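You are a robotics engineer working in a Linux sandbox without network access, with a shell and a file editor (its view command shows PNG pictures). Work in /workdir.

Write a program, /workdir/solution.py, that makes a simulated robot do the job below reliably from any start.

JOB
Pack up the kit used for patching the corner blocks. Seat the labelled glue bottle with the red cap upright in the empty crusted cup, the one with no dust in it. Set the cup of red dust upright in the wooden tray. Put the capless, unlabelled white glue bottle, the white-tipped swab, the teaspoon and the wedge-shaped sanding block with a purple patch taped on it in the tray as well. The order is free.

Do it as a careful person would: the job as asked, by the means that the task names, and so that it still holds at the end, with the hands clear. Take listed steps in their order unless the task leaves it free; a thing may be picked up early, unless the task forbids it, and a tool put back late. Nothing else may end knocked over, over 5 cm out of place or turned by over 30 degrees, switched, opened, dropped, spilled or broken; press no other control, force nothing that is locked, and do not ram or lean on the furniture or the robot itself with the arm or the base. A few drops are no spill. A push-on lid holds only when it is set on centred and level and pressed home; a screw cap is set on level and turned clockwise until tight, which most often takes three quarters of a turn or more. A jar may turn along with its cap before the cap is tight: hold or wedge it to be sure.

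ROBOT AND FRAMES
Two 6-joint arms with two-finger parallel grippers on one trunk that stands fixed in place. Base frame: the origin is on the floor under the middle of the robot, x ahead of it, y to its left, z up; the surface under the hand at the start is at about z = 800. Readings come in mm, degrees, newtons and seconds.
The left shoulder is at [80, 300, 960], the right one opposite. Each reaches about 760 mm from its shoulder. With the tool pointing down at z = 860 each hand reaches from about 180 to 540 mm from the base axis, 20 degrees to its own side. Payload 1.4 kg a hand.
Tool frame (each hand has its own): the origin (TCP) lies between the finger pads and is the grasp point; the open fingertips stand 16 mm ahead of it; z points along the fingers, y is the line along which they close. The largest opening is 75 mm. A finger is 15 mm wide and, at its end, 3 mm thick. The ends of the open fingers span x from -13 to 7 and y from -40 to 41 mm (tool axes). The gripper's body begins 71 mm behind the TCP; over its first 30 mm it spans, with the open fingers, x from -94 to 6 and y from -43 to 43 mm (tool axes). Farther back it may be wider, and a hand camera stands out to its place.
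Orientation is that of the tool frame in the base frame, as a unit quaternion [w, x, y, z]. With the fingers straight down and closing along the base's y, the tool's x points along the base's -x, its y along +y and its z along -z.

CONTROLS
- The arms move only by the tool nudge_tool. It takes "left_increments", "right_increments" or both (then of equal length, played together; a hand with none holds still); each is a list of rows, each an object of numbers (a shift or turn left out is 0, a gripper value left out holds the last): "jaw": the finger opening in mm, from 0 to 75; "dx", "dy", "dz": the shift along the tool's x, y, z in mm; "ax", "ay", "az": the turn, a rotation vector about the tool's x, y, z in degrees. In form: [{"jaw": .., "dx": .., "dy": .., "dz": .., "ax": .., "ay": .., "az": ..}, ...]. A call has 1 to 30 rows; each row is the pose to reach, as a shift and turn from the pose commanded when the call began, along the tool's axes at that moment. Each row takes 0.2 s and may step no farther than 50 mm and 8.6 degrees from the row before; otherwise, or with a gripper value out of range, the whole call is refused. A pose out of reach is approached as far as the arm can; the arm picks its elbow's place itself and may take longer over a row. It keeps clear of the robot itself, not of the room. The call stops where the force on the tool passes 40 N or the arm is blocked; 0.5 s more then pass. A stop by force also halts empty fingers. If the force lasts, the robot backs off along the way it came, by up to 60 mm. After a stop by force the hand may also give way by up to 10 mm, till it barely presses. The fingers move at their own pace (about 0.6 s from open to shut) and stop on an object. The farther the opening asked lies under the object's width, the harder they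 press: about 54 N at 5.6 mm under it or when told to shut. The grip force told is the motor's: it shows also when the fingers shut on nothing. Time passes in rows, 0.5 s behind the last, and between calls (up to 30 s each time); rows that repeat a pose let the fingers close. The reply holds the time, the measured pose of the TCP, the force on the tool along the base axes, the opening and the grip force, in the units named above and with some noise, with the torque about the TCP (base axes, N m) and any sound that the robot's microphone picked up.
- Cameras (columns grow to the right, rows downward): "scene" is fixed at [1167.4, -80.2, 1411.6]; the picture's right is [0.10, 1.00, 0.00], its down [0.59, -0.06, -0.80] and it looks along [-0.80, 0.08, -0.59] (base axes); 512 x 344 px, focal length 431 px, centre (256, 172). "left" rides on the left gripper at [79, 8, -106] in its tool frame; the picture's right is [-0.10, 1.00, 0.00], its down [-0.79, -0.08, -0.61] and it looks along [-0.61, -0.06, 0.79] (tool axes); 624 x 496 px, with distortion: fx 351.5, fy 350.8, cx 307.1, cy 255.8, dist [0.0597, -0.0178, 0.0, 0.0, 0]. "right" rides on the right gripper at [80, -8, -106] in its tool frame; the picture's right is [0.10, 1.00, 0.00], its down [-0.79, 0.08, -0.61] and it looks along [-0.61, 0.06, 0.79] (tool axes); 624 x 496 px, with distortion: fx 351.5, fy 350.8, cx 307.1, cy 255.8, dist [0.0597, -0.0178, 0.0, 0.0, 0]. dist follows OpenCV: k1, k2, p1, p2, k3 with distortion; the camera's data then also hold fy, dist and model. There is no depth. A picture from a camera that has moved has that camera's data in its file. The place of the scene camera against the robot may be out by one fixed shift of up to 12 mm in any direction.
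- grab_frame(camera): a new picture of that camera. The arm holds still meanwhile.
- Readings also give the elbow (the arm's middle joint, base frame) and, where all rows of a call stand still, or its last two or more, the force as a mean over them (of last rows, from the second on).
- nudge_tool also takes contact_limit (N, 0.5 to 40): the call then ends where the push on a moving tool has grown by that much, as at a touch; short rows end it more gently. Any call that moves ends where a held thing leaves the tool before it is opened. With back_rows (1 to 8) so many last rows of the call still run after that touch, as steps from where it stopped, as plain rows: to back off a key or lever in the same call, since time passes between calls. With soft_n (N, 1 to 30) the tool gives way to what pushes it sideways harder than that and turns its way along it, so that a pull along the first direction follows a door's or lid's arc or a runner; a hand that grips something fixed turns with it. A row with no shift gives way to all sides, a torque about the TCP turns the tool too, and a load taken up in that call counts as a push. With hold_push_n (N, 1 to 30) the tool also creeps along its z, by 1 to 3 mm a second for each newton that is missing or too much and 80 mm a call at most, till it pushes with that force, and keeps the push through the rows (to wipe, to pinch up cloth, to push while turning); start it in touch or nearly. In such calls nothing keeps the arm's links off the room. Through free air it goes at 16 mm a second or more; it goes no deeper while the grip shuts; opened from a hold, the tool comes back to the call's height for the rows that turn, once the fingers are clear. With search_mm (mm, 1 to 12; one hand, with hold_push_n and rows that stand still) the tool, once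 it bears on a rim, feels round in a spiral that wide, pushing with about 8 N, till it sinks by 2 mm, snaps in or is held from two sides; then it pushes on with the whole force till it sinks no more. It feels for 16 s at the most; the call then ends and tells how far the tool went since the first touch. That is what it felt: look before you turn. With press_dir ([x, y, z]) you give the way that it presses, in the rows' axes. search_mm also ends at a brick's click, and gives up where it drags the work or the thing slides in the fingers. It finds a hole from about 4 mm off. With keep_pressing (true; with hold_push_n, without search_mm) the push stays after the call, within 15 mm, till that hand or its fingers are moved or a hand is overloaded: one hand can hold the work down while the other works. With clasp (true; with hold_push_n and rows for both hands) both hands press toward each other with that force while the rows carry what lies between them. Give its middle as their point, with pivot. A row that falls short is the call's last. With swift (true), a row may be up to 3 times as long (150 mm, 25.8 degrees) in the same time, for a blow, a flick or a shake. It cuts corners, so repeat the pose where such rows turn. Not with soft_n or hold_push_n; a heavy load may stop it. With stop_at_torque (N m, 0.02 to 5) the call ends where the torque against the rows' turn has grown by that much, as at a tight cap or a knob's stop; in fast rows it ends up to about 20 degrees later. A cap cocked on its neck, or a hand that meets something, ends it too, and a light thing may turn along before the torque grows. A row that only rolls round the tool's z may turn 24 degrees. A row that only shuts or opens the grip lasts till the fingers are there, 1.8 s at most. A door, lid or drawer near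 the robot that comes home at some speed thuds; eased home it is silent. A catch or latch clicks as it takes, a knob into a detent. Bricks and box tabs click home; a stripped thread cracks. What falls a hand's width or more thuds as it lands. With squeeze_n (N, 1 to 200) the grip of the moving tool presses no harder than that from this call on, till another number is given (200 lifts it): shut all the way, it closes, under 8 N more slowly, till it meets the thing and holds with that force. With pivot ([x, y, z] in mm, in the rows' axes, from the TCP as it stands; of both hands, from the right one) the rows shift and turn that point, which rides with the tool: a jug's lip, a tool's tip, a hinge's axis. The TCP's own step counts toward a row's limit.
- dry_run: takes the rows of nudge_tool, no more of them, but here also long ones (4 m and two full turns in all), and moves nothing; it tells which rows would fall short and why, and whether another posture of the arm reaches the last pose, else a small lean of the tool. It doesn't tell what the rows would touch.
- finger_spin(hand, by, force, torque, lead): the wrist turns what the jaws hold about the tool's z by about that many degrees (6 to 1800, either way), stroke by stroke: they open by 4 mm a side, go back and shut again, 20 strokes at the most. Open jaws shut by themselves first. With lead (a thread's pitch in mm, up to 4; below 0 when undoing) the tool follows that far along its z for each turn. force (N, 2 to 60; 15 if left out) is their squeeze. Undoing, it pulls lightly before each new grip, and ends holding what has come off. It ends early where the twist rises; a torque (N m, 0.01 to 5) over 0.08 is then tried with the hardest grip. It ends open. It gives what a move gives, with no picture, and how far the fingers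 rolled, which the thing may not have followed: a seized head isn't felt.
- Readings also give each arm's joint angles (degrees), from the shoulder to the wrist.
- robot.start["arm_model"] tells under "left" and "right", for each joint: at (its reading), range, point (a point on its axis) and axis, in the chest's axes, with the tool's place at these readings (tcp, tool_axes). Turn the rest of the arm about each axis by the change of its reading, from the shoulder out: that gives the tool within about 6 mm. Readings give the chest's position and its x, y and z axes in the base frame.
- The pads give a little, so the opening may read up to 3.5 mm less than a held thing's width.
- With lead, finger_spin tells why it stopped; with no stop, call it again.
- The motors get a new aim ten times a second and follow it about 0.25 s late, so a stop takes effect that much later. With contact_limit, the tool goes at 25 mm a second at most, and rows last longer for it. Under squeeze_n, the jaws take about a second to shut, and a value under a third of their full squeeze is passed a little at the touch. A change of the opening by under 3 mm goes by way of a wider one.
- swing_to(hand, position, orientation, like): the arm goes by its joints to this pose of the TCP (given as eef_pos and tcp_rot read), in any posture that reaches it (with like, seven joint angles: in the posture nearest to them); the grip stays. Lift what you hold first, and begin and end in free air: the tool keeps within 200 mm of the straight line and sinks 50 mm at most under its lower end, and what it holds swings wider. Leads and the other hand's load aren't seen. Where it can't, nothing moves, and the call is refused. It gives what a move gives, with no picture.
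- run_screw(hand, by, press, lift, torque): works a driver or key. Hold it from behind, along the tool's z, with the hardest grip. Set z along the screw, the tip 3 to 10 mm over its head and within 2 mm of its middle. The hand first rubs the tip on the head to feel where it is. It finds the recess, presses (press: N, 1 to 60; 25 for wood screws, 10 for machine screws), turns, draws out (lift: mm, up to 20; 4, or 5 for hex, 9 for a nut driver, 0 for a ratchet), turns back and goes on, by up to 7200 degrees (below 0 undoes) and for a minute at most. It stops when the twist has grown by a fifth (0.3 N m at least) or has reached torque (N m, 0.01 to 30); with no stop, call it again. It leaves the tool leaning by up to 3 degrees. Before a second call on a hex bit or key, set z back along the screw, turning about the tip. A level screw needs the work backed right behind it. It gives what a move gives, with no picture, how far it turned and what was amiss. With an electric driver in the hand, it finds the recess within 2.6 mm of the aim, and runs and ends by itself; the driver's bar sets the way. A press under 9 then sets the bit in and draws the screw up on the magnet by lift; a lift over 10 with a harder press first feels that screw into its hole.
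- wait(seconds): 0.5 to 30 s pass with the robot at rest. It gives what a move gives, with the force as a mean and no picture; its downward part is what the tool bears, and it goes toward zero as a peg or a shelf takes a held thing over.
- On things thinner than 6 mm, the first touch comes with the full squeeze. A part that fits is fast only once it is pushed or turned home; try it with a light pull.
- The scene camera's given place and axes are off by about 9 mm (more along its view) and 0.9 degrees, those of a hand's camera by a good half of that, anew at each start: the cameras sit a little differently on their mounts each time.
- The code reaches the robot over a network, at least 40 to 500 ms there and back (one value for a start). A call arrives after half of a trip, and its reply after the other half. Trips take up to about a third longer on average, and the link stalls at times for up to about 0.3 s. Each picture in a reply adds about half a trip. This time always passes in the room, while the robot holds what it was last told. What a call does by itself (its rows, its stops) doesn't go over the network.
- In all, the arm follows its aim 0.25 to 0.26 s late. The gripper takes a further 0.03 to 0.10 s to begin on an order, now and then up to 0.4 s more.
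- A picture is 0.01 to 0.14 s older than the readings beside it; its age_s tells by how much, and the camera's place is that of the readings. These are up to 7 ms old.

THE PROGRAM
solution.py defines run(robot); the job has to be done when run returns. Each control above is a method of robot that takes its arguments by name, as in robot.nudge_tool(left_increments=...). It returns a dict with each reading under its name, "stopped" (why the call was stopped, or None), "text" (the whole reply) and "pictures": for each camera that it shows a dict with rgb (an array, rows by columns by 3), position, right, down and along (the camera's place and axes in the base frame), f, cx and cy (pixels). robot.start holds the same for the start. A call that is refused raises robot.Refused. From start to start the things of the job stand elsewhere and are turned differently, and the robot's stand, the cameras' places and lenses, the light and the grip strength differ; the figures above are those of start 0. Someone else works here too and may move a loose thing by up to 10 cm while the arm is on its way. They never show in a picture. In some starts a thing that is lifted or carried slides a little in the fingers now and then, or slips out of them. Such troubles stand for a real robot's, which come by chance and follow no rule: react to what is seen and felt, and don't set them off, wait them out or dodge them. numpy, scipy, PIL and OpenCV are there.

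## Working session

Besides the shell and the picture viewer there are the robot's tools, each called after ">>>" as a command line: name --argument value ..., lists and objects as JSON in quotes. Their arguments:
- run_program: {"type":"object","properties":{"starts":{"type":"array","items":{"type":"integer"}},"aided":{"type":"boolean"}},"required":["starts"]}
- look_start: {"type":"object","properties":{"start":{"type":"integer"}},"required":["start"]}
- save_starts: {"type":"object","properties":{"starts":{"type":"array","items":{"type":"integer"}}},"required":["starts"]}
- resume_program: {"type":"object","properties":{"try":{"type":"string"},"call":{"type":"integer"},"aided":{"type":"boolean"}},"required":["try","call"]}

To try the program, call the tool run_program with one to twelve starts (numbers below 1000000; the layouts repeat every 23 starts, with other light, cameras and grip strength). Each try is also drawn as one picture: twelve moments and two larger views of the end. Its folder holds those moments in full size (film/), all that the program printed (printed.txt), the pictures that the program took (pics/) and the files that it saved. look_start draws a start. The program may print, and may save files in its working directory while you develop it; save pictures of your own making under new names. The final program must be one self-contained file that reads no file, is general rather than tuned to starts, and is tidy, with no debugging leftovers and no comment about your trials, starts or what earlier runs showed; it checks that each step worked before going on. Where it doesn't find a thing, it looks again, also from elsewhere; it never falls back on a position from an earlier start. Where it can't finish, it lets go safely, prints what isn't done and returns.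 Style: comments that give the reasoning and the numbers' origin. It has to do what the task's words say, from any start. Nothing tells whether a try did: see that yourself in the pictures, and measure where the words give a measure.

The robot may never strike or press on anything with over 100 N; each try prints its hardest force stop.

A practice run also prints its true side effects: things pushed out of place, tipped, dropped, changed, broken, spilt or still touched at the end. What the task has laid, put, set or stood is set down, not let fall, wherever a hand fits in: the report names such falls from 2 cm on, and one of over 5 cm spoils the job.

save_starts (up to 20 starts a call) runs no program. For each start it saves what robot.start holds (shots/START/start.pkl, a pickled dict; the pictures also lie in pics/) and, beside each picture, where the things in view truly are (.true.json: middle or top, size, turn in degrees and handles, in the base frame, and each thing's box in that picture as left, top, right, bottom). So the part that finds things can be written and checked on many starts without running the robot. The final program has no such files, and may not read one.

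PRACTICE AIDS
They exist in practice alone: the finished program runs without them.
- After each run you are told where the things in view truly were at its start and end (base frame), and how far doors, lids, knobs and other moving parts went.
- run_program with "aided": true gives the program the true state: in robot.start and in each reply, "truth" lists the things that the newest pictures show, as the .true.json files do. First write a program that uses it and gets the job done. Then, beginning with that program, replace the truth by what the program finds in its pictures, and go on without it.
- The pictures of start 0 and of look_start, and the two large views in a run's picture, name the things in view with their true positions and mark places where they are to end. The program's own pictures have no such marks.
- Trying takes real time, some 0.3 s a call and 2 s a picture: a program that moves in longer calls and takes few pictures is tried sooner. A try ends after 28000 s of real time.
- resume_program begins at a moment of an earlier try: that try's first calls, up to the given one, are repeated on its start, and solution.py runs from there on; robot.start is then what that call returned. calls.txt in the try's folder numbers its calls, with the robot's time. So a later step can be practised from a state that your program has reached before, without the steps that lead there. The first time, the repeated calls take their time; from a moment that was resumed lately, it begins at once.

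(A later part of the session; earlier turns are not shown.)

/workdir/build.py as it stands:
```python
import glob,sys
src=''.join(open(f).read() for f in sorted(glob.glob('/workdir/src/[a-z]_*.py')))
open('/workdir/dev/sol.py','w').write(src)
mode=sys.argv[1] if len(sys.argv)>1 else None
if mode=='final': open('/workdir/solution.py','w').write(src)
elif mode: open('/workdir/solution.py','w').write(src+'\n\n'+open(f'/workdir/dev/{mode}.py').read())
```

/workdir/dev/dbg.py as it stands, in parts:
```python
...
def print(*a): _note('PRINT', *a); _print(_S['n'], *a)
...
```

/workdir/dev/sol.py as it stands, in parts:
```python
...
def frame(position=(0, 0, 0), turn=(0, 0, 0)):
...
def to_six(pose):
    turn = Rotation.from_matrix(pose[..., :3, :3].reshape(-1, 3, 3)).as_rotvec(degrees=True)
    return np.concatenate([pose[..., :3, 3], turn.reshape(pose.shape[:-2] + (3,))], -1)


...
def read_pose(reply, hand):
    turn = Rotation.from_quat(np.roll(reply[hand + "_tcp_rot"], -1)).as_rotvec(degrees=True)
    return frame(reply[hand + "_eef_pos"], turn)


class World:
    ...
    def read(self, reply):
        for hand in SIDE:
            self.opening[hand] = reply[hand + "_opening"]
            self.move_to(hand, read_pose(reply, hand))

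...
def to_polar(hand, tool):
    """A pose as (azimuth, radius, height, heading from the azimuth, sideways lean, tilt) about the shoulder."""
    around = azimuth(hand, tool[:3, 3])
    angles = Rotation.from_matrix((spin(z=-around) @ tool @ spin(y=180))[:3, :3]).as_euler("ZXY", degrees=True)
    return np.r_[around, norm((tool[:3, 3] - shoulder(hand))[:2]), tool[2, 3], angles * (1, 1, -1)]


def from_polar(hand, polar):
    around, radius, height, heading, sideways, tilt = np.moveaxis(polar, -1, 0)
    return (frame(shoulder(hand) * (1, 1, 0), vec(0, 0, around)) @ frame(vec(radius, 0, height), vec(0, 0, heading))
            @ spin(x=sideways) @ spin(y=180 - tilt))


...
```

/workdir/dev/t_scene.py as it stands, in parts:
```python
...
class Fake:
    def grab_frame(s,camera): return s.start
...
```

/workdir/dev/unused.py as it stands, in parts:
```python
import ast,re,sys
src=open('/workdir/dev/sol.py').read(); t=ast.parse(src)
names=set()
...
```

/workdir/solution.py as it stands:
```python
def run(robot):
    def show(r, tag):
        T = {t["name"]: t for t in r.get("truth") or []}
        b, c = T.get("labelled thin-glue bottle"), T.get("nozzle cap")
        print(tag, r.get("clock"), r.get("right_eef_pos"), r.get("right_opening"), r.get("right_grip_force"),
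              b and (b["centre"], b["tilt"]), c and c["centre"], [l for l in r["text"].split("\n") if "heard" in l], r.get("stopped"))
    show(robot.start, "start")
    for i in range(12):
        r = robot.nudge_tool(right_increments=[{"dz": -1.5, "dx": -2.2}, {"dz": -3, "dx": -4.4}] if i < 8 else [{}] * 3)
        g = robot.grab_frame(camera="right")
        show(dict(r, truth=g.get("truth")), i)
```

```bash
cd /workdir && cat > dev/probe_tail.py <<'E'

def run(robot):
    def show(r, tag):
        g = robot.grab_frame(camera="right"); T = {t["name"]: t for t in g.get("truth") or []}
        b, c = T.get("labelled thin-glue bottle"), T.get("nozzle cap")
        print(tag, r.get("clock"), r.get("right_eef_pos"), r.get("right_opening"), r.get("right_grip_force"),
              b and (b["centre"], b["tilt"]), c and c["centre"], [l for l in r["text"].split("\n") if "heard" in l], r.get("stopped"))
    def go(polars, n, **k):
        nonlocal cmd
        P = np.array([to_polar("right", cmd)] + polars); t = np.linspace(0, len(polars), n + 1)[1:]
        poses = from_polar("right", np.column_stack([np.interp(t, range(len(P)), c) for c in P.T]))
        rows = [dict(zip(("dx", "dy", "dz", "ax", "ay", "az"), s.tolist()), **k.get("extra", {})) for s in to_six(inv(cmd) @ poses)]
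        r = robot.nudge_tool(right_increments=rows, **k.get("opt", {})); cmd = poses[-1]; return r
    r = robot.nudge_tool(right_increments=[{}]) if "right_eef_pos" not in robot.start else robot.start
    cmd = read_pose(r, "right"); show(r, "start"); here = to_polar("right", cmd)
    end = to_polar("right", frame((681, -84.3, 952.6), Rotation.from_quat([-0.138, 0.867, 0.095, 0.468]).as_rotvec(degrees=True)))
    #BODY
E
python3 - <<'E'
body='''show(go([here + (0, 0, 60, 0, 0, 0), end + (0, -15, 45, 0, 0, 0)], 18), "carried")
    show(go([end + (0, -15, 45, 0, 0, 0)], 3), "still")
    show(go([end + (0, 0, 5, 0, 0, 0)], 6), "down")
    show(go([end + (0, 0, 5, 0, 0, 0)], 3), "still")
'''
open('/workdir/solution.py','w').write(open('/workdir/dev/sol.py').read()+open('/workdir/dev/probe_tail.py').read().replace('#BODY',body))
E
```

```text
(no output)
```

>>> resume_program --try "017_start94" --call 60 --aided true

```text
start 94: the program ran to its end; ended at 186 s after 9 calls; force stops 0; side effects: spare thin glue is still touched; spare thin glue/cap is still touched; picture: runs/020_start94/film.png
truly, at the start (base frame, mm): labelled thin-glue bottle middle [589.0, -285.0, 852.0], turned 139.0 degrees; taped sanding block middle [708.0, 164.0, 818.0], turned -165.0 degrees; wooden tray top [520.0, 20.0, 808.0], turned -92.0 degrees; red dust cup middle [697.0, 46.0, 832.0], turned -44.0 degrees; bare thin-glue bottle middle [585.0, 259.0, 852.0], turned -126.0 degrees; teaspoon middle [456.0, -331.0, 807.0], turned -180.0 degrees; glue swab middle [545.0, -191.0, 804.0], turned -21.0 degrees; nozzle cap middle [589.0, -285.0, 895.0], turned 139.0 degrees; wooden tray middle [520.0, 20.0, 825.0], turned -90.0 degrees; bottle cup middle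 [690.0, -80.0, 831.0], turned -90.0 degrees
truly, at the end (base frame, mm): labelled thin-glue bottle middle [684.0, -87.0, 932.0], turned 154.0 degrees; taped sanding block middle [708.0, 164.0, 818.0], turned -165.0 degrees; wooden tray top [520.0, 20.0, 808.0], turned -92.0 degrees; red dust cup middle [697.0, 46.0, 832.0], turned -44.0 degrees; bare thin-glue bottle middle [585.0, 259.0, 852.0], turned -126.0 degrees; teaspoon middle [499.0, 34.0, 815.0], turned -86.0 degrees; glue swab middle [474.0, 22.0, 812.0], turned 97.0 degrees; nozzle cap middle [683.0, -87.0, 975.0], turned 154.0 degrees; bottle cup middle [690.0, -80.0, 831.0], turned -90.0 degrees; sander lever middle [877.0, -126.0, 909.0], turned to -0.0 degrees (shut 0.0, open 9.0); air sander middle [859.0, -140.0, 861.0], turned -142.0 degrees; wooden tray middle [520.0, 20.0, 825.0], turned -90.0 degrees; sander pad middle [897.0, -110.0, 811.0], turned to 0.0 degrees (shut 0.0, open 360.0); corner block middle [879.0, 99.0, 826.0], turned -48.0 degrees; corner block middle [952.0, -34.0, 822.0], turned -66.0 degrees; corner block middle [835.0, 137.0, 822.0], turned 75.0 degrees
truly, parts that move: sander lever turns from 0 (shut) to 9 (open) degrees: -0 at the start, -0 to -0 on the way, -0 at the end; sander pad turns from 0 (shut) to 360 (open) degrees: 0 at the start, 0 to 0 on the way, 0 at the end
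start 174.2 [577.2, -286.5, 924.3] 10.8 22.8 ([578.0, -286.0, 882.0], 1) [579.0, -286.0, 925.0] [] None
carried 179.3 [666.6, -90.5, 1013.5] 10.8 22.5 ([671.0, -92.0, 971.0], 1) [670.0, -92.0, 1014.0] [] None
still 181.2 [666.5, -90.5, 1013.9] 10.8 23.1 ([671.0, -92.0, 971.0], 1) [670.0, -92.0, 1014.0] [] None
down 183.8 [679.7, -85.7, 975.8] 10.8 22.4 ([684.0, -87.0, 933.0], 0) [683.0, -87.0, 976.0] [] None
still 185.8 [679.7, -85.7, 975.6] 10.8 22.8 ([684.0, -87.0, 932.0], 0) [683.0, -87.0, 975.0] [] None
```

```bash
cd /workdir && python3 build.py final && md5sum solution.py /tmp/final_016.py && wc -l src/*.py solution.py && cat src/d_plan.py
```

```text
588fc8fc928c8e2f71021e40d731f473  solution.py
588fc8fc928c8e2f71021e40d731f473  /tmp/final_016.py
   296 src/a_geometry.py
   298 src/b_vision.py
   304 src/c_world.py
   292 src/d_plan.py
   388 src/e_job.py
  1578 solution.py
  3156 total


# ---------------------------------------------------------------- planning
# Plans are found by trying many at once and adding up what speaks against each. A cost of
# about 1 is a near miss or an awkward posture; from HOPELESS on something would touch.
HOPELESS = 9
RELEASE = 11  # mm by which the fingers open to let go: clear of the thing, and still of its neighbours
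# Each thing is held near its balance or above it. The labelled bottle is taken by its cap, which
# leaves room in the cup; the dust cup is about as wide as the jaws open, so it is pinched by its wall.
#   squeeze  N: many times the thing's weight, and least on the open bottle, which could ooze
#   width    what the fingers close on; aside: how far from the thing's axis
#   skew     how far off square the fingers may come, since the closing pads turn the thing
#   roll     how far it may be turned about its length when let go, since it then settles by itself
# and as (least, best, most):
#   along, height  the TCP's place on the thing
#   tilt     how far the fingers lean along the thing, for reach and to keep the wrist off tall things
#   opening  on the way in: wide for a safe approach, narrow between neighbours
GRIPS = {
    SWAB: dict(squeeze=20, width=4, aside=0, skew=0, roll=30,
               along=(-18, -8, 4), height=(0, 0, 0), tilt=(-15, 10, 45), opening=(20, 36, 36)),
    SPOON: dict(squeeze=25, width=5, aside=0, skew=0, roll=18,
                along=(-10, 4, 12), height=(2, 2, 2), tilt=(-15, 10, 45), opening=(20, 36, 36)),
    BLOCK: dict(squeeze=20, width=31, aside=0, skew=35, roll=6,
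                along=(-5, 0, 5), height=(18, 21, 27), tilt=(-15, 20, 55), opening=(46, 60, 72)),
    BARE: dict(squeeze=15, width=33, aside=0, skew=0, roll=2,
               along=(0, 0, 0), height=(36, 42, 46), tilt=(25, 38, 55), opening=(48, 62, 62)),
    CAPPED: dict(squeeze=20, width=12, aside=0, skew=0, roll=2,
                 along=(-2, 0, 0), height=(92, 92, 94), tilt=(10, 35, 64), opening=(32, 50, 50)),
    DUST: dict(squeeze=30, width=3, aside=33.5, skew=0, roll=2,
               along=(-8, -2, 2), height=(52, 54, 60), tilt=(10, 30, 64), opening=(16, 26, 26)),
}
# A lying bottle is taken by its top, with the fingers leaning back so that they can stand it up.
# Where they can't get at it so, it is first taken by its body and laid down beside the tray.
BY_THE_BODY = dict(GRIPS[BARE], skew=30,
                   along=(-24, -8, 0), height=(18, 18, 24), tilt=(-15, 15, 45), opening=(43, 58, 62))
BY_THE_TOP = dict(GRIPS[CAPPED], squeeze=45, height=(18, 18, 20), tilt=(-34, -15, 45))  # firm: the body overhangs
FALLEN_GRIPS = {CAPPED: dict(BY_THE_TOP, along=(48, 51, 54)), BARE: dict(BY_THE_TOP, along=(38, 39, 40)),
                BLOCK: dict(GRIPS[BLOCK], width=34, skew=25)}
# Where each should go in the tray: (away from the robot, to its left, turn). The flat things
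# lie along the near wall, where the right arm reaches best. The cup, which is held highest,
# takes the corner farthest from the left arm, and the block and the bottle fill up from there.
SLOTS = {SWAB: (-52, 0, 90), SPOON: (-29, 12, 90), DUST: (33, -52, 0), BLOCK: (10, 38, 90), BARE: (52, 62, 0)}


def hand_points(opening):
    """Points over the hand, and the radius that each stands for: fingers, body, camera, wrist."""
    z = np.array([16, 8, 0, -8, -20, -32, -45, -58])
    back, thick = (np.interp(-z, -FINGER[:, 0], FINGER[:, k]) for k in (1, 2))
    finger = np.vstack([vec(7, 0, z), vec(7, thick, z), vec(back, 0, z), vec(back, thick, z),
                        vec(back / 2, thick, z)[3:], vec(7, 43, -58)[None]])
    finger = finger + vec(0, np.asarray(opening)[..., None] / 2, 0)
    balls = np.array([(x, y, -78, 20) for x in (-76, -44, -12) for y in (-25, 0, 25)]
                     + [(84, 0, -110, 22), (55, 0, -115, 9), (30, 0, -115, 9)]
                     + [(-44, 0, z, 40) for z in (-135, -185, -235)])
    centres = np.broadcast_to(balls[:, :3], finger.shape[:-2] + (len(balls), 3))
    points = np.concatenate([finger, finger * (1, -1, 1), centres], -2)
    return points, np.r_[np.zeros(2 * finger.shape[-2]), balls[:, 3]]


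def crowding(gaps, room):
    """Cost of a gap: it rises to 1 as the wanted room is used up, and steeply on touching."""
    return ((room - gaps).clip(0) / room) ** 2 + 2 * (1 - gaps).clip(0)


def clash(things, points, radii=0.0, room=15):
    """Cost of bringing each set of points (... x n x 3) close to things (name -> pose)."""
    cost = np.zeros(points.shape[:-2])
    radii = np.broadcast_to(radii, points.shape[:-1])
    for name, pose in things.items():
        corners = apply(pose, CORNERS[name])
        near = np.logical_and.reduce([abs(points[..., k] - (low + high) / 2) < (high - low) / 2 + room + radii
                                      for k, (low, high) in enumerate(zip(corners.min(0), corners.max(0)))])
        if near.any():
            gaps = np.full(near.shape, float(room))
            gaps[near] = gap(name, pose, points[near]) - radii[near]
            cost += crowding(gaps.min(-1), room)
    return cost


def strain(world, hand, tools):
    """Cost of poses at the end of the arm's reach (516 mm straight) or of a joint's range."""
    joints, span = world.joints_for(hand, tools)
    over = np.maximum(JOINT_LOW + 5 - joints, joints - JOINT_HIGH + 5)
    return (2 * (span - 513).clip(0) + 0.2 * ((span - 485).clip(0) / 25) ** 2
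            + over.clip(0).sum(-1) + 0.05 * (((over + 20).clip(0) / 20) ** 2).sum(-1))


def trouble(world, hand, tools, opening, name=None, grip=None, room=15):
    """Cost of hand poses: reach, and nearness to the bench and to all but the named thing, which
    rides along if there is a grip (the tool's pose in the thing's frame)."""
    others = world.standing(but=name)
    points, radii = hand_points(opening)
    points = apply(tools, points)
    over_bench = (points[..., 2] - radii)[..., radii > 0].min(-1) - BENCH - FLOORS[TRAY]
    cost = strain(world, hand, tools) + clash(others, points, radii, room) + crowding(over_bench, 12)
    if grip is not None:
        cost = cost + clash(others, apply(tools @ inv(grip), SKINS[name]), room=room - 5)
    return cost


def optimise(cost, ranges, rounds=40, crowd=70):
    """Differential evolution. `ranges` maps names to (least, best, most); cost(values) judges many
    at once, and leaving the best value costs a little more. Gives the least cost and its values."""
    names = list(ranges)
    low, best, high = np.array([[r[0], np.nan if r[1] is None else r[1], r[2]] for r in ranges.values()], float).T

    def judge(x):
        return cost(dict(zip(names, x.T))) + np.nansum(((x - best) / (high - low + 1e-6)) ** 2, axis=1)

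    x = rng.uniform(low, high, (12 * crowd, len(names)))
    costs = judge(x)
    keep = np.argsort(costs)[:crowd]
    x, costs = x[keep], costs[keep]
    for _ in range(rounds):
        leaders = x[np.argsort(costs)[rng.integers(crowd // 5, size=crowd)]]
        tried = x + rng.uniform(0.4, 0.9, (crowd, 1)) * (leaders - x + rng.permutation(x) - rng.permutation(x))
        tried = np.where(rng.random(x.shape) < 0.7, tried, x).clip(low, high)
        new = judge(tried)
        x[new < costs], costs = tried[new < costs], np.minimum(new, costs)
    return costs.min(), dict(zip(names, x[costs.argmin()]))


def persist(cost, ranges):
    """Optimise, and begin anew up to twice if the best plan is a poor one."""
    plans = [optimise(cost, ranges)]
    while len(plans) < 3 and min(least for least, _ in plans) > 1.5:
        plans.append(optimise(cost, ranges))
    return min(plans, key=lambda plan: plan[0])


def to_polar(hand, tool):
    """A pose as (azimuth, radius, height, heading from the azimuth, sideways lean, tilt) about the shoulder."""
    around = azimuth(hand, tool[:3, 3])
    angles = Rotation.from_matrix((spin(z=-around) @ tool @ spin(y=180))[:3, :3]).as_euler("ZXY", degrees=True)
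    return np.r_[around, norm((tool[:3, 3] - shoulder(hand))[:2]), tool[2, 3], angles * (1, 1, -1)]


def from_polar(hand, polar):
    around, radius, height, heading, sideways, tilt = np.moveaxis(polar, -1, 0)
    return (frame(shoulder(hand) * (1, 1, 0), vec(0, 0, around)) @ frame(vec(radius, 0, height), vec(0, 0, heading))
            @ spin(x=sideways) @ spin(y=180 - tilt))


def plan_travel(world, hand, goal, opening):
    """A way to a pose, by two points raised and drawn in as far as needed. Even steps in polar
    terms turn a carried thing only about the vertical. Gives the cost and the corner poses."""
    name = world.held(hand)
    grip = inv(world.pose(name)) @ world.pose(hand) if name else None
    start, end = to_polar(hand, world.pose(hand)), to_polar(hand, goal)

    def corners(v):
        first = start + vec(0, -v["in"], v["up"], 0, 0, 0) + 0.08 * (end - start)
        second = end + vec(0, -v["out"], v["down"], 0, 0, 0) - 0.08 * (end - start)
        return np.stack(np.broadcast_arrays(start, first, second, end), -2)

    # The way is tested every 15 mm or 8 degrees, so that no bottle neck slips between two tests.
    distance, angle = apart(world.pose(hand), goal)
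    ends, between = np.arange(1, 6) / 6, np.linspace(1, 2, 4 + int(max(distance / 15, angle / 8)))
    tests = np.r_[ends, between, 2 + ends]
    weights = np.array([np.interp(tests, range(4), row) for row in np.eye(4)]).T

    def cost(v):
        tools = from_polar(hand, weights @ corners(v))
        # Tested a little low and with wide berths: a fast arm trails its aim, and a load may slide down.
        costs = trouble(world, hand, shift(z=-7) @ tools, opening, name, grip, room=40) + strain(world, hand, tools)
        if name:  # the load stays off the bench, and no nearer to its edge than need be
            costs += crowding(apply(tools @ inv(grip), SKINS[name])[..., 2].min(-1) - BENCH, 25)
            costs += ((min(world.pose(hand)[0, 3], goal[0, 3]) - tools[..., 0, 3]).clip(0) / 30) ** 2
        return costs.max(-1) + costs.sum(-1) / 3

    ranges = {"up": (0, 0, 140), "in": (0, 0, 150), "down": (0, 0, 140), "out": (0, 0, 150)}
    least, values = optimise(cost, ranges, rounds=8, crowd=15)
    return least, from_polar(hand, corners(values))


def backed_off(tools, up, back):
    """A hand pose raised, and drawn back toward its own camera."""
    behind = unit(np.cross(tools[..., :3, 1], (0, 0, -1)))
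    return frame(behind * np.asarray(back)[..., None] + vec(0, 0, up)) @ tools


def tray_frame(world):
    """The tray's floor, with x away from the robot and y along the tray to the robot's left."""
    pose = world.pose(TRAY) @ shift(z=FLOORS[TRAY])
    return pose @ spin(z=90 if pose[0, 1] > 0 else -90)


def grip_rules(world, name, beside):
    return BY_THE_BODY if beside else (FALLEN_GRIPS if fallen(name, world.pose(name)) else GRIPS)[name]


def grip_pose(world, hand, name, v):
    """The tool's pose in a thing's frame."""
    pose, along, height = world.pose(name), v["along"], v["height"]
    if name in ROUND and not fallen(name, pose):
        turn = azimuth(hand, pose[:3, 3]) - math.degrees(math.atan2(pose[1, 0], pose[0, 0])) + v["heading"]
    else:
        turn = 180 * (v["flip"] > 0)
        if name != SWAB:  # the swab alone is measured from the end that faces the hand's camera
            along = along * np.cos(np.radians(turn))
    if name in (SWAB, SPOON):  # flat things are gripped with the fingertips on the bench
        tilt = np.radians(v["tilt"])
        height = height + 16 * np.cos(tilt) + np.maximum(7 * np.sin(tilt), -5 * np.sin(tilt))
        along = along - 10 * np.sin(tilt)
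    place = vec(along, np.sign(v["flip"]) * GRIPS[name]["aside"], height)
    return inv(stance(name, pose)) @ spin(z=turn) @ pointing(place, 0, v["tilt"])


def squared(name, pose, v):
    """A thing's pose once the closing pads have turned it square to themselves."""
    return footing(name, pose) @ spin(z=v["skew"]) @ stance(name, pose)


def rest_ranges(name, beside=False):
    """What is free in setting a thing down at its goal, or on the clear bench beside the tray:
    its place (u, v), how it is turned, and how far the hand then rises and draws back."""
    roll = GRIPS[name]["roll"]
    ranges = {"roll": (-roll, 0, roll), "pitch": (-4, 0, 4), "turn": (-90, None, 90), "over": (-1, None, 1),
              "rise": (50, 62, 90), "retreat": (0, 15, 60)}
    if beside:
        return dict(ranges, u=(-40, None, 80), beside=(180, 240, 290))
    if name == CAPPED:
        return dict(ranges, u=(-14, 0, 14), v=(-14, 0, 14))
    return dict(ranges, u=(-60, SLOTS[name][0], 60), v=(-80, SLOTS[name][1], 80))


def rest_pose(world, hand, name, grip, v):
    """The thing's pose when it is let go."""
    lie = stance(name, world.pose(name))
    if "beside" in v:  # as it lies, but with its top pointing away from the robot
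        place = (tray_frame(world) @ shift(v["u"], SIDE[hand] * v["beside"], -FLOORS[TRAY]))[..., :3, 3]
        return frame(place, vec(0, 0, azimuth(hand, place) + v["turn"])) @ lie
    box = shift(*world.pose(CUP)[:3, 3] + (0, 0, FLOORS[CUP])) if name == CAPPED else tray_frame(world)
    place = box @ shift(v["u"], v["v"])
    if name in ROUND:
        heading = np.degrees(np.arctan2(-grip[..., 0, 1], grip[..., 1, 1]))
        upright = frame(place[..., :3, 3], vec(0, 0, azimuth(hand, place[..., :3, 3]) + v["turn"]))
        pose = upright @ spin(v["roll"], v["pitch"]) @ spin(z=-heading)
    else:
        free = 1 if name == BLOCK else 0.15  # the long things fit only along the tray
        turn = SLOTS[name][2] + free * v["turn"] + 180 * (v["over"] > 0)
        pose = place @ spin(z=turn) @ spin(v["roll"], v["pitch"]) @ lie
    # Leaning, it meets the floor with an edge.
    return shift(z=box[2, 3] - apply(pose, CORNERS[name])[..., 2].min(-1)) @ pose


def rest_cost(world, hand, name, grip, v):
    """Cost of a resting place, of the hand's way in and out, and of taking room that others need."""
    pose = rest_pose(world, hand, name, grip, v)
    tool = pose @ grip
    tools = np.stack([backed_off(tool, share * v["rise"], share * v["retreat"]) for share in (0, 0.3, 1)]
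                     + [shift(z=v["rise"]) @ tool])
    width = world.opening[hand] if name in world.holder else grip_rules(world, name, "beside" in v)["width"]
    cost = trouble(world, hand, tools, width + RELEASE, name).sum(0)
    skin = apply(pose, SKINS[name])
    cost += 2 * clash(world.standing(but=name), skin, room=10)
    if "beside" in v:  # from there the arm has to reach the grip that stands it up
        cost += 3 * strain(world, hand, pose @ inv(STANCES[name][1]) @ pointing((50, 0, 18), 0, -22))
    elif name != CAPPED:
        tray = tray_frame(world)
        cost += (abs(apply(inv(tray), skin)[..., :2]) - (76, 96)).max((-1, -2)).clip(0)
        waiting = {other: tray @ frame((u, w, 0), (0, 0, turn)) for other, (u, w, turn) in SLOTS.items()
                   if other != name and not world.inside(other, TRAY)}
        off_slot = np.hypot(v["u"] - SLOTS[name][0], v["v"] - SLOTS[name][1])
        cost += 0.2 * clash(waiting, skin, room=8) + (off_slot / 45) ** 2
    return cost


def plan_rest(world, hand, name):
    """Where to set down the held thing. Gives the cost and the plan's values."""
    grip = inv(world.pose(name)) @ world.pose(hand)
    return persist(lambda v: rest_cost(world, hand, name, grip, v), rest_ranges(name))


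def plan_pick(world, hand, name, beside=False):
    """A grip that suits both the thing's present place and its next. Gives the cost and the values."""
    pose, spec = world.pose(name), grip_rules(world, name, beside)

    def cost(v):
        grip = grip_pose(world, hand, name, v)
        tool = squared(name, pose, v) @ grip
        tools = np.stack([backed_off(tool, share * v["up"], share * v["back"]) for share in (0, 0.25, 0.55, 1)])
        points, radii = hand_points(v["opening"])
        own = clash({name: pose}, apply(tools, points), radii, room=7)
        return ((trouble(world, hand, tools, v["opening"], name, grip) + own).sum(0)
                + (v["skew"] / 25) ** 2 + rest_cost(world, hand, name, grip, v))

    # Heading: from where a round thing is approached; flip: from which end or side; up, back: the way in.
    ranges = {key: spec[key] for key in ("along", "height", "tilt", "opening")}
    ranges.update(rest_ranges(name, beside), skew=(-spec["skew"], 0, spec["skew"]),
                  heading=(-80, 0, 80), flip=(-1, None, 1), up=(50, 70, 90), back=(0, 25, 70))
    return persist(cost, ranges)
```

```bash
cd /workdir && cat src/e_job.py
```

```text
# ---------------------------------------------------------------- moving
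FRICTION = np.array([0.2, 0.7, 0.5, 0.37, 0.35, 0.37])  # degrees by which each joint trails its aim
OPEN = 75


class Setback(Exception):
    """A step did not work out; the job looks again and tries anew."""


class Arm:
    """Moves one hand to true poses. Rows count from the commanded pose, so that is kept here."""

    def __init__(self, robot, world, hand):
        self.robot, self.world, self.hand = robot, world, hand
        self.aim = world.joints[hand].copy()
        self.support = 0  # the upward force on the hand at the end of its last move

    def send(self, aims, jaw=None, **options):
        """Play joint aims, one to a row."""
        for first in range(0, len(aims), 30):
            batch = aims[first:first + 30]
            steps = to_six(inv(forward(self.hand, self.aim)) @ forward(self.hand, batch))
            rows = [dict(zip(("dx", "dy", "dz", "ax", "ay", "az"), step.tolist())) for step in steps]
            if jaw is not None:
                rows = [dict(row, jaw=float(jaw)) for row in rows]
            try:
                reply = self.robot.nudge_tool(**{self.hand + "_increments": rows}, **options)
            except self.robot.Refused as refusal:
                raise Setback(f"a move of the {self.hand} arm was refused: {refusal}") from None
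            self.world.read(reply)
            self.aim, self.support = batch[-1].copy(), reply[self.hand + "_force"][2]
            if reply["stopped"] or abs(self.aim - self.world.joints[self.hand]).max() > 6:  # far more than any sag
                self.aim = self.world.joints[self.hand].copy()
                raise Setback(f"the {self.hand} arm was stopped: {reply['stopped'] or 'it fell short'}")

    def glide(self, corners, pace=25, jaw=None):
        """Go through poses at up to `pace` mm a row, easing in and out."""
        hand, world = self.hand, self.world
        polar = np.array([to_polar(hand, pose) for pose in [world.pose(hand), *corners]])
        shares = np.linspace(0, len(corners), 40 * len(corners) + 1)
        fine = np.column_stack([np.interp(shares, range(len(polar)), column) for column in polar.T])
        poses = from_polar(hand, fine)
        distance, angle = apart(poses[:-1], poses[1:])
        rows = np.r_[0, np.cumsum(np.maximum(distance / pace, angle / 5) + 1e-6)]  # a row may turn 8.6 degrees
        time = np.linspace(0, 1, int(1.3 * rows[-1]) + 3)[1:]
        at = rows[-1] * (time - 0.3 * np.sin(2 * np.pi * time) / (2 * np.pi))
        joints = world.joints_for(hand, from_polar(hand, np.column_stack([np.interp(at, rows, c) for c in fine.T])))[0]
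        # Each joint is aimed ahead by its friction, in the direction in which it is moving.
        lead, last, aims = self.aim - world.joints[hand], world.joints[hand], []
        for wanted in joints:
            lead, last = np.clip(lead + 4 * (wanted - last), -FRICTION, FRICTION), wanted
            aims.append(wanted + lead)
        self.send(self.reachable(np.array(aims)), jaw)

    @staticmethod
    def reachable(aims):
        """Keep aims inside the joints' ranges, and the elbow short of straight."""
        low = JOINT_LOW + 1.0
        low[2] = ELBOW_STRAIGHT + 6
        return aims.clip(low, JOINT_HIGH - 1)

    def travel(self, goal, jaw=None):
        """Go to a pose by a way that is clear of everything known."""
        opening = max(self.world.opening[self.hand], jaw or 0)
        _, corners = plan_travel(self.world, self.hand, goal, opening)
        self.glide(corners[1:], 22 if self.world.held(self.hand) else 30, jaw)

    def grip(self, jaw, squeeze=200):
        self.send(np.array([self.aim] * 2), jaw, squeeze_n=squeeze)

    def blocked(self, goal):
        """Whether the hand rests on something. The soft arm presses with about 0.6 N for each
        millimetre that it is held back; friction alone may feign the force or the gap, but not both."""
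        return (self.world.pose(self.hand) - goal)[2, 3] > 12 and self.support > 7

    def settle(self, goal):
        """Make up for what is left of a move down, so that a stretched arm's grip is not too shallow."""
        if (self.world.pose(self.hand) - goal)[2, 3] > 5:
            left = self.world.joints_for(self.hand, goal)[0] - self.world.joints[self.hand]
            self.send(self.reachable(self.aim + np.outer((0.5, 1), left)))


# ---------------------------------------------------------------- the job
# The flat things go in first, while there is room for the fingers beside them.
GOALS = {SWAB: TRAY, SPOON: TRAY, CAPPED: CUP, DUST: TRAY, BLOCK: TRAY, BARE: TRAY}
# Places for a hand's camera to search from; together its views cover the bench within reach.
LOOKOUTS = [(480, -250), (640, -200), (560, -30), (480, 250), (650, 200), (600, 30), (420, -400), (420, 400)]


class Job:
    """The steps of the job. Each raises a Setback unless it has seen or felt that it worked."""

    def __init__(self, robot):
        self.world = World(robot)
        self.arms = {hand: Arm(robot, self.world, hand) for hand in SIDE}
        self.parked = set()
        self.refuge = None  # where the held thing can be left if it can't go to its goal
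        self.width = 0  # and how wide it is where the fingers hold it
        self.regripped = set()  # things that were already given a fresh grip for not showing in the fingers
        self.tries = Counter()  # how often each hand has gone for each thing
        self.lost = set()  # things that a whole hunt did not turn up

    def park(self, hand):
        """Out to the side and high: clear of the things, the other arm and the scene camera's view."""
        if hand not in self.parked:
            self.arms[hand].travel(from_polar(hand, np.array([65 * SIDE[hand], 270, 1030, 0, 0, 10])), OPEN)
            self.parked.add(hand)

    def take(self, hand):
        """Give one arm the bench to itself."""
        self.park(OTHER[hand])
        self.parked.discard(hand)
        return self.arms[hand]

    def nearer_hand(self, point):
        middle = self.world.pose(TRAY)[1, 3] if TRAY in self.world.anchor else 0
        return "left" if point[1] > middle else "right"

    def view(self, hand, point, *focus, swing=0):
        """Look at a place from well above the tallest thing, with the place between the fingers."""
        tool = pointing((*point[:2], 990), azimuth(hand, np.asarray(point)) + swing, 15)
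        polar = to_polar(hand, backed_off(tool, 0, 110))
        polar[1] = np.clip(polar[1], 240, 440)  # the radii that the arm reaches with ease at this height
        self.take(hand).travel(from_polar(hand, polar), OPEN)
        return self.world.look(hand, *focus)

    def overview(self):
        """Look with the scene camera while both arms are out of its way."""
        for hand in SIDE:
            self.park(hand)
        return self.world.look("scene")

    def survey(self):
        for hand, arm in self.arms.items():  # the hands start lower than the bottles' tops
            arm.glide([shift(z=90) @ self.world.pose(hand)])
        self.overview()
        self.hunt(*PARTS)

    def hunt(self, *names, near=None):
        """Look all over the bench until these things are known."""
        def missing():
            return any(name not in self.world.anchor for name in names)

        if near is not None:
            self.overview()
        for point in LOOKOUTS if near is None else sorted(LOOKOUTS, key=lambda p: norm(p - near[:2])):
            if missing():
                self.view(self.nearer_hand(point), point)

    def find(self, name):
        """Get a good look at a thing: from three sides where it should be, or else wherever it has got to."""
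        world = self.world
        for _ in range(3):
            point = None
            for swing in (0, 30, -30) * (name in world.anchor):
                point = world.place(name)
                if self.view(self.nearer_hand(point), point, name, swing=swing).get(name) and name in world.proven:
                    return
                world.mistrust(name)
            world.forget(name)
            self.hunt(name, near=point)
            if name not in world.anchor:
                self.lost.add(name)
                break
        raise Setback(f"the {name} was not found")

    def choose_grip(self, name):
        """The nearer hand takes a thing straight to its goal, unless another way is clearly safer:
        the other hand, or first laying a toppled bottle beside the tray. Each try counts against
        the hand that made it, so that what fails again and again is tried from the other side."""
        nearer = self.nearer_hand(self.world.place(name))
        least, choice = math.inf, None
        for beside, hand in itertools.product((False, True)[:1 + self.toppled(name)], (nearer, OTHER[nearer])):
            handicap = 3 * beside + (hand != nearer) + 0.7 * self.tries[hand, name]
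            if least > handicap + 0.5:
                cost, plan = plan_pick(self.world, hand, name, beside)
                if cost < min(HOPELESS, least - handicap):
                    least, choice = cost + handicap, (hand, plan)
        if choice is None:
            raise Setback(f"there is no safe grip on the {name}")
        self.tries[choice[0], name] += 1
        return choice

    def pick(self, name):
        """Come down on a thing in stages, checking at each that it is still where the plan has it."""
        hand, plan = self.choose_grip(name)
        world, arm = self.world, self.take(hand)
        planned = world.pose(name)

        def tool(share):
            """The hand's pose with this share of the way in still to go."""
            pose = squared(name, world.pose(name), plan) @ grip_pose(world, hand, name, plan)
            return backed_off(pose, share * plan["up"], share * plan["back"])

        def check(tolerance):
            """The hand follows a small change; a greater one needs a new plan."""
            gone = world.look(hand, name).get(name) == 0  # from low down the tray's wall may merely hide it
            distance, _ = apart(planned, world.pose(name))
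            _, angle = apart(level, tool(0))
            if gone or distance > tolerance or angle > 12:
                raise Setback(f"the {name} is not where it was seen")

        level = tool(0)
        arm.travel(tool(1), OPEN)
        check(20)
        planned = world.pose(name)
        arm.grip(plan["opening"])
        arm.glide([tool(0.7), tool(0.35)], 12)
        check(12)
        arm.glide([tool(0.15), tool(0)], 8)
        if arm.blocked(tool(0)):
            raise Setback(f"the hand could not get down to the {name}")
        arm.settle(tool(0))
        check(12)
        # Closing centres the thing and squares it to the pads; the rest of the miss stays in the grip.
        miss = from_six(to_six(inv(tool(0)) @ world.pose(hand)) * (1, 0, 1, 0, 1, 0))
        way_up, self.refuge = [tool(0.2), tool(0.45)], squared(name, world.pose(name), plan)
        grip, rules = grip_pose(world, hand, name, plan) @ miss, grip_rules(world, name, "beside" in plan)
        self.width = rules["width"]
        arm.grip(0, rules["squeeze"])
        if not self.feels(hand):
            raise Setback(f"the fingers missed the {name}")
        world.hold(name, hand, grip)
        arm.glide(way_up, 10)
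        self.check_hold(hand, name)
        if (world.pose(hand) @ inv(grip) - world.pose(name))[2, 3] > 14:  # about the length of the pads
            self.put_back(name)
            raise Setback(f"the {name} slid down in the fingers")
        if "beside" in plan:
            self.refuge = rest_pose(world, hand, name, grip, plan)
            self.put_back(name)

    def feels(self, hand):
        """Whether the fingers are stopped by something of about the held thing's width.
        The pads give, and a thing may sit askew; empty fingers shut to 0."""
        return max(self.width - 8, 0.8) < self.world.opening[hand] < self.width + 9

    def check_hold(self, hand, name, *focus, strictly=True):
        """The held thing must be felt and seen. Only one fresh grip is tried for one that is
        not seen as it should be, since the light may be to blame."""
        if not self.feels(hand):
            raise Setback(f"the {name} slipped out of the fingers")
        scores = self.world.look(hand, name, *focus)
        if strictly and scores.get(name) == 0 and name not in self.regripped:
            self.regripped.add(name)
            self.put_back(name)
            raise Setback(f"the {name} was not seen sitting well in the fingers")
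        return scores

    def put(self, hand, name):
        """Carry the held thing over its goal, look at both, and set it down."""
        world, arm, box = self.world, self.arms[hand], GOALS[name]

        def grip():
            return inv(world.pose(name)) @ world.pose(hand)

        def above(height):
            return shift(z=height) @ rest_pose(world, hand, name, grip(), plan) @ grip()

        def as_planned():
            """Whether the hand is over the planned place, and that is still about as safe."""
            shaded = world.pose(name)[2, 3] < BENCH + 40
            seen = self.check_hold(hand, name, box, strictly=not shaded)
            return (seen.get(box, 1) and norm((above(0) - world.pose(hand))[:2, 3]) < 15
                    and rest_cost(world, hand, name, grip(), plan) < cost + 3)

        for _ in range(3):
            cost, plan = plan_rest(world, hand, name)
            if cost > HOPELESS:
                raise Setback(f"there is no safe place for the {name}")
            arm.travel(above(plan["rise"]))
            if as_planned():
                break
            arm.travel(backed_off(world.pose(hand), 50, 60))  # more of the goal shows from farther off
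            self.check_hold(hand, name, box)
            world.look("scene", box)
        else:
            raise Setback(f"the {box} is not where it was seen")
        arm.glide([above(plan["rise"] - 10), above(12)], 10)
        if arm.blocked(above(12)):  # it hangs lower than it seems, so a fresh grip is needed
            arm.glide([above(plan["rise"] + 20)], 10)
            self.put_back(name)
            raise Setback(f"the {name} touched down too early")
        if not as_planned():
            raise Setback(f"the {name} or the {box} has shifted")
        self.set_down(hand, name, above(0), plan["rise"], plan["retreat"])
        if not world.look(hand, name).get(name):
            self.find(name)

    def set_down(self, hand, name, tool, rise, retreat):
        """Aiming 3 mm too low makes sure of the touch; the soft arm then presses with 2 N or so."""
        world, arm = self.world, self.arms[hand]
        arm.glide([shift(z=6) @ tool, shift(z=-3) @ tool], 4)
        rests = world.pose(name)
        arm.grip(world.opening[hand] + RELEASE)
        world.stand(name, rests, 5)
        here = world.pose(hand)
        arm.glide([backed_off(here, share * rise, share * retreat) for share in (0.3, 1)], 10)
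        arm.grip(OPEN)

    def recover(self):
        """After a setback: note what was lost, and lift the working hand clear."""
        world = self.world
        for hand in set(SIDE) - self.parked:
            arm, name = self.arms[hand], world.held(hand)
            if name and not self.feels(hand):
                world.stand(name, world.pose(name), 15)
                world.mistrust(name)
                name = None
            if not name and world.opening[hand] < 70:  # nothing may be pinched on the way up
                arm.grip(world.opening[hand] + RELEASE * (world.opening[hand] < 15))
            here = world.pose(hand)
            if here[2, 3] < 950:
                rise = min(70, 970 - here[2, 3])
                arm.glide([backed_off(here, share * rise, share * 20) for share in (0.3, 1)], 10)

    def put_back(self, name):
        """Set the held thing down at its refuge, which is mostly where it came from."""
        hand = self.world.holder[name]
        tool = self.refuge @ inv(self.world.pose(name)) @ self.world.pose(hand)
        if apart(tool, self.world.pose(hand))[0] > 45:
            self.arms[hand].travel(shift(z=60) @ tool)
            self.arms[hand].glide([shift(z=12) @ tool], 10)
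        self.set_down(hand, name, tool, 70, 20)

    def toppled(self, name):
        return name in ROUND and fallen(name, self.world.pose(name))

    def done(self, name):
        """Whether a thing has been recognised, and rests in its goal the right way up."""
        world = self.world
        return name in world.proven - set(world.holder) and world.inside(name, GOALS[name]) and not self.toppled(name)

    def fetch(self, name):
        """One try at bringing a thing to its goal, from wherever it is now."""
        world = self.world
        if name not in world.holder:
            if GOALS[name] not in world.anchor:
                self.find(GOALS[name])
            self.find(name)
            if self.done(name):
                return
            self.pick(name)
        if name in world.holder:
            self.put(world.holder[name], name)

    def deliver(self, name):
        """Try several times, and in any case end with empty hands."""
        for _ in range(5):
            if not self.done(name) and name not in self.lost:
                self.attempt(self.fetch, name)
        for _ in range(3):
            if name in self.world.holder:
                self.attempt(self.put_back, name)

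    def inspect(self):
        """Look over the packed kit from two sides, and search for whatever shows from neither."""
        looks = [self.view(hand, self.world.pose(TRAY)[:3, 3]) for hand in SIDE if TRAY in self.world.anchor]
        looks.append(self.overview())
        for name in GOALS:
            if self.done(name) and not any(scores.get(name) for scores in looks):
                self.attempt(self.find, name)

    def attempt(self, step, *arguments):
        try:
            step(*arguments)
        except Setback as setback:
            print(f"Setback: {setback}.")
            with contextlib.suppress(Setback):
                self.recover()


def run(robot):
    job = Job(robot)
    job.attempt(job.survey)
    for _ in range(2):  # the second round takes up whatever the inspection finds amiss
        if not all(map(job.done, GOALS)):
            job.lost.clear()
            for name in GOALS:
                job.deliver(name)
            job.attempt(job.inspect)
    for hand in SIDE:
        job.attempt(job.park, hand)
    for name in GOALS:
        if not job.done(name):
            print(f"Not done: the {name} was not seen in the {GOALS[name]}.")
```

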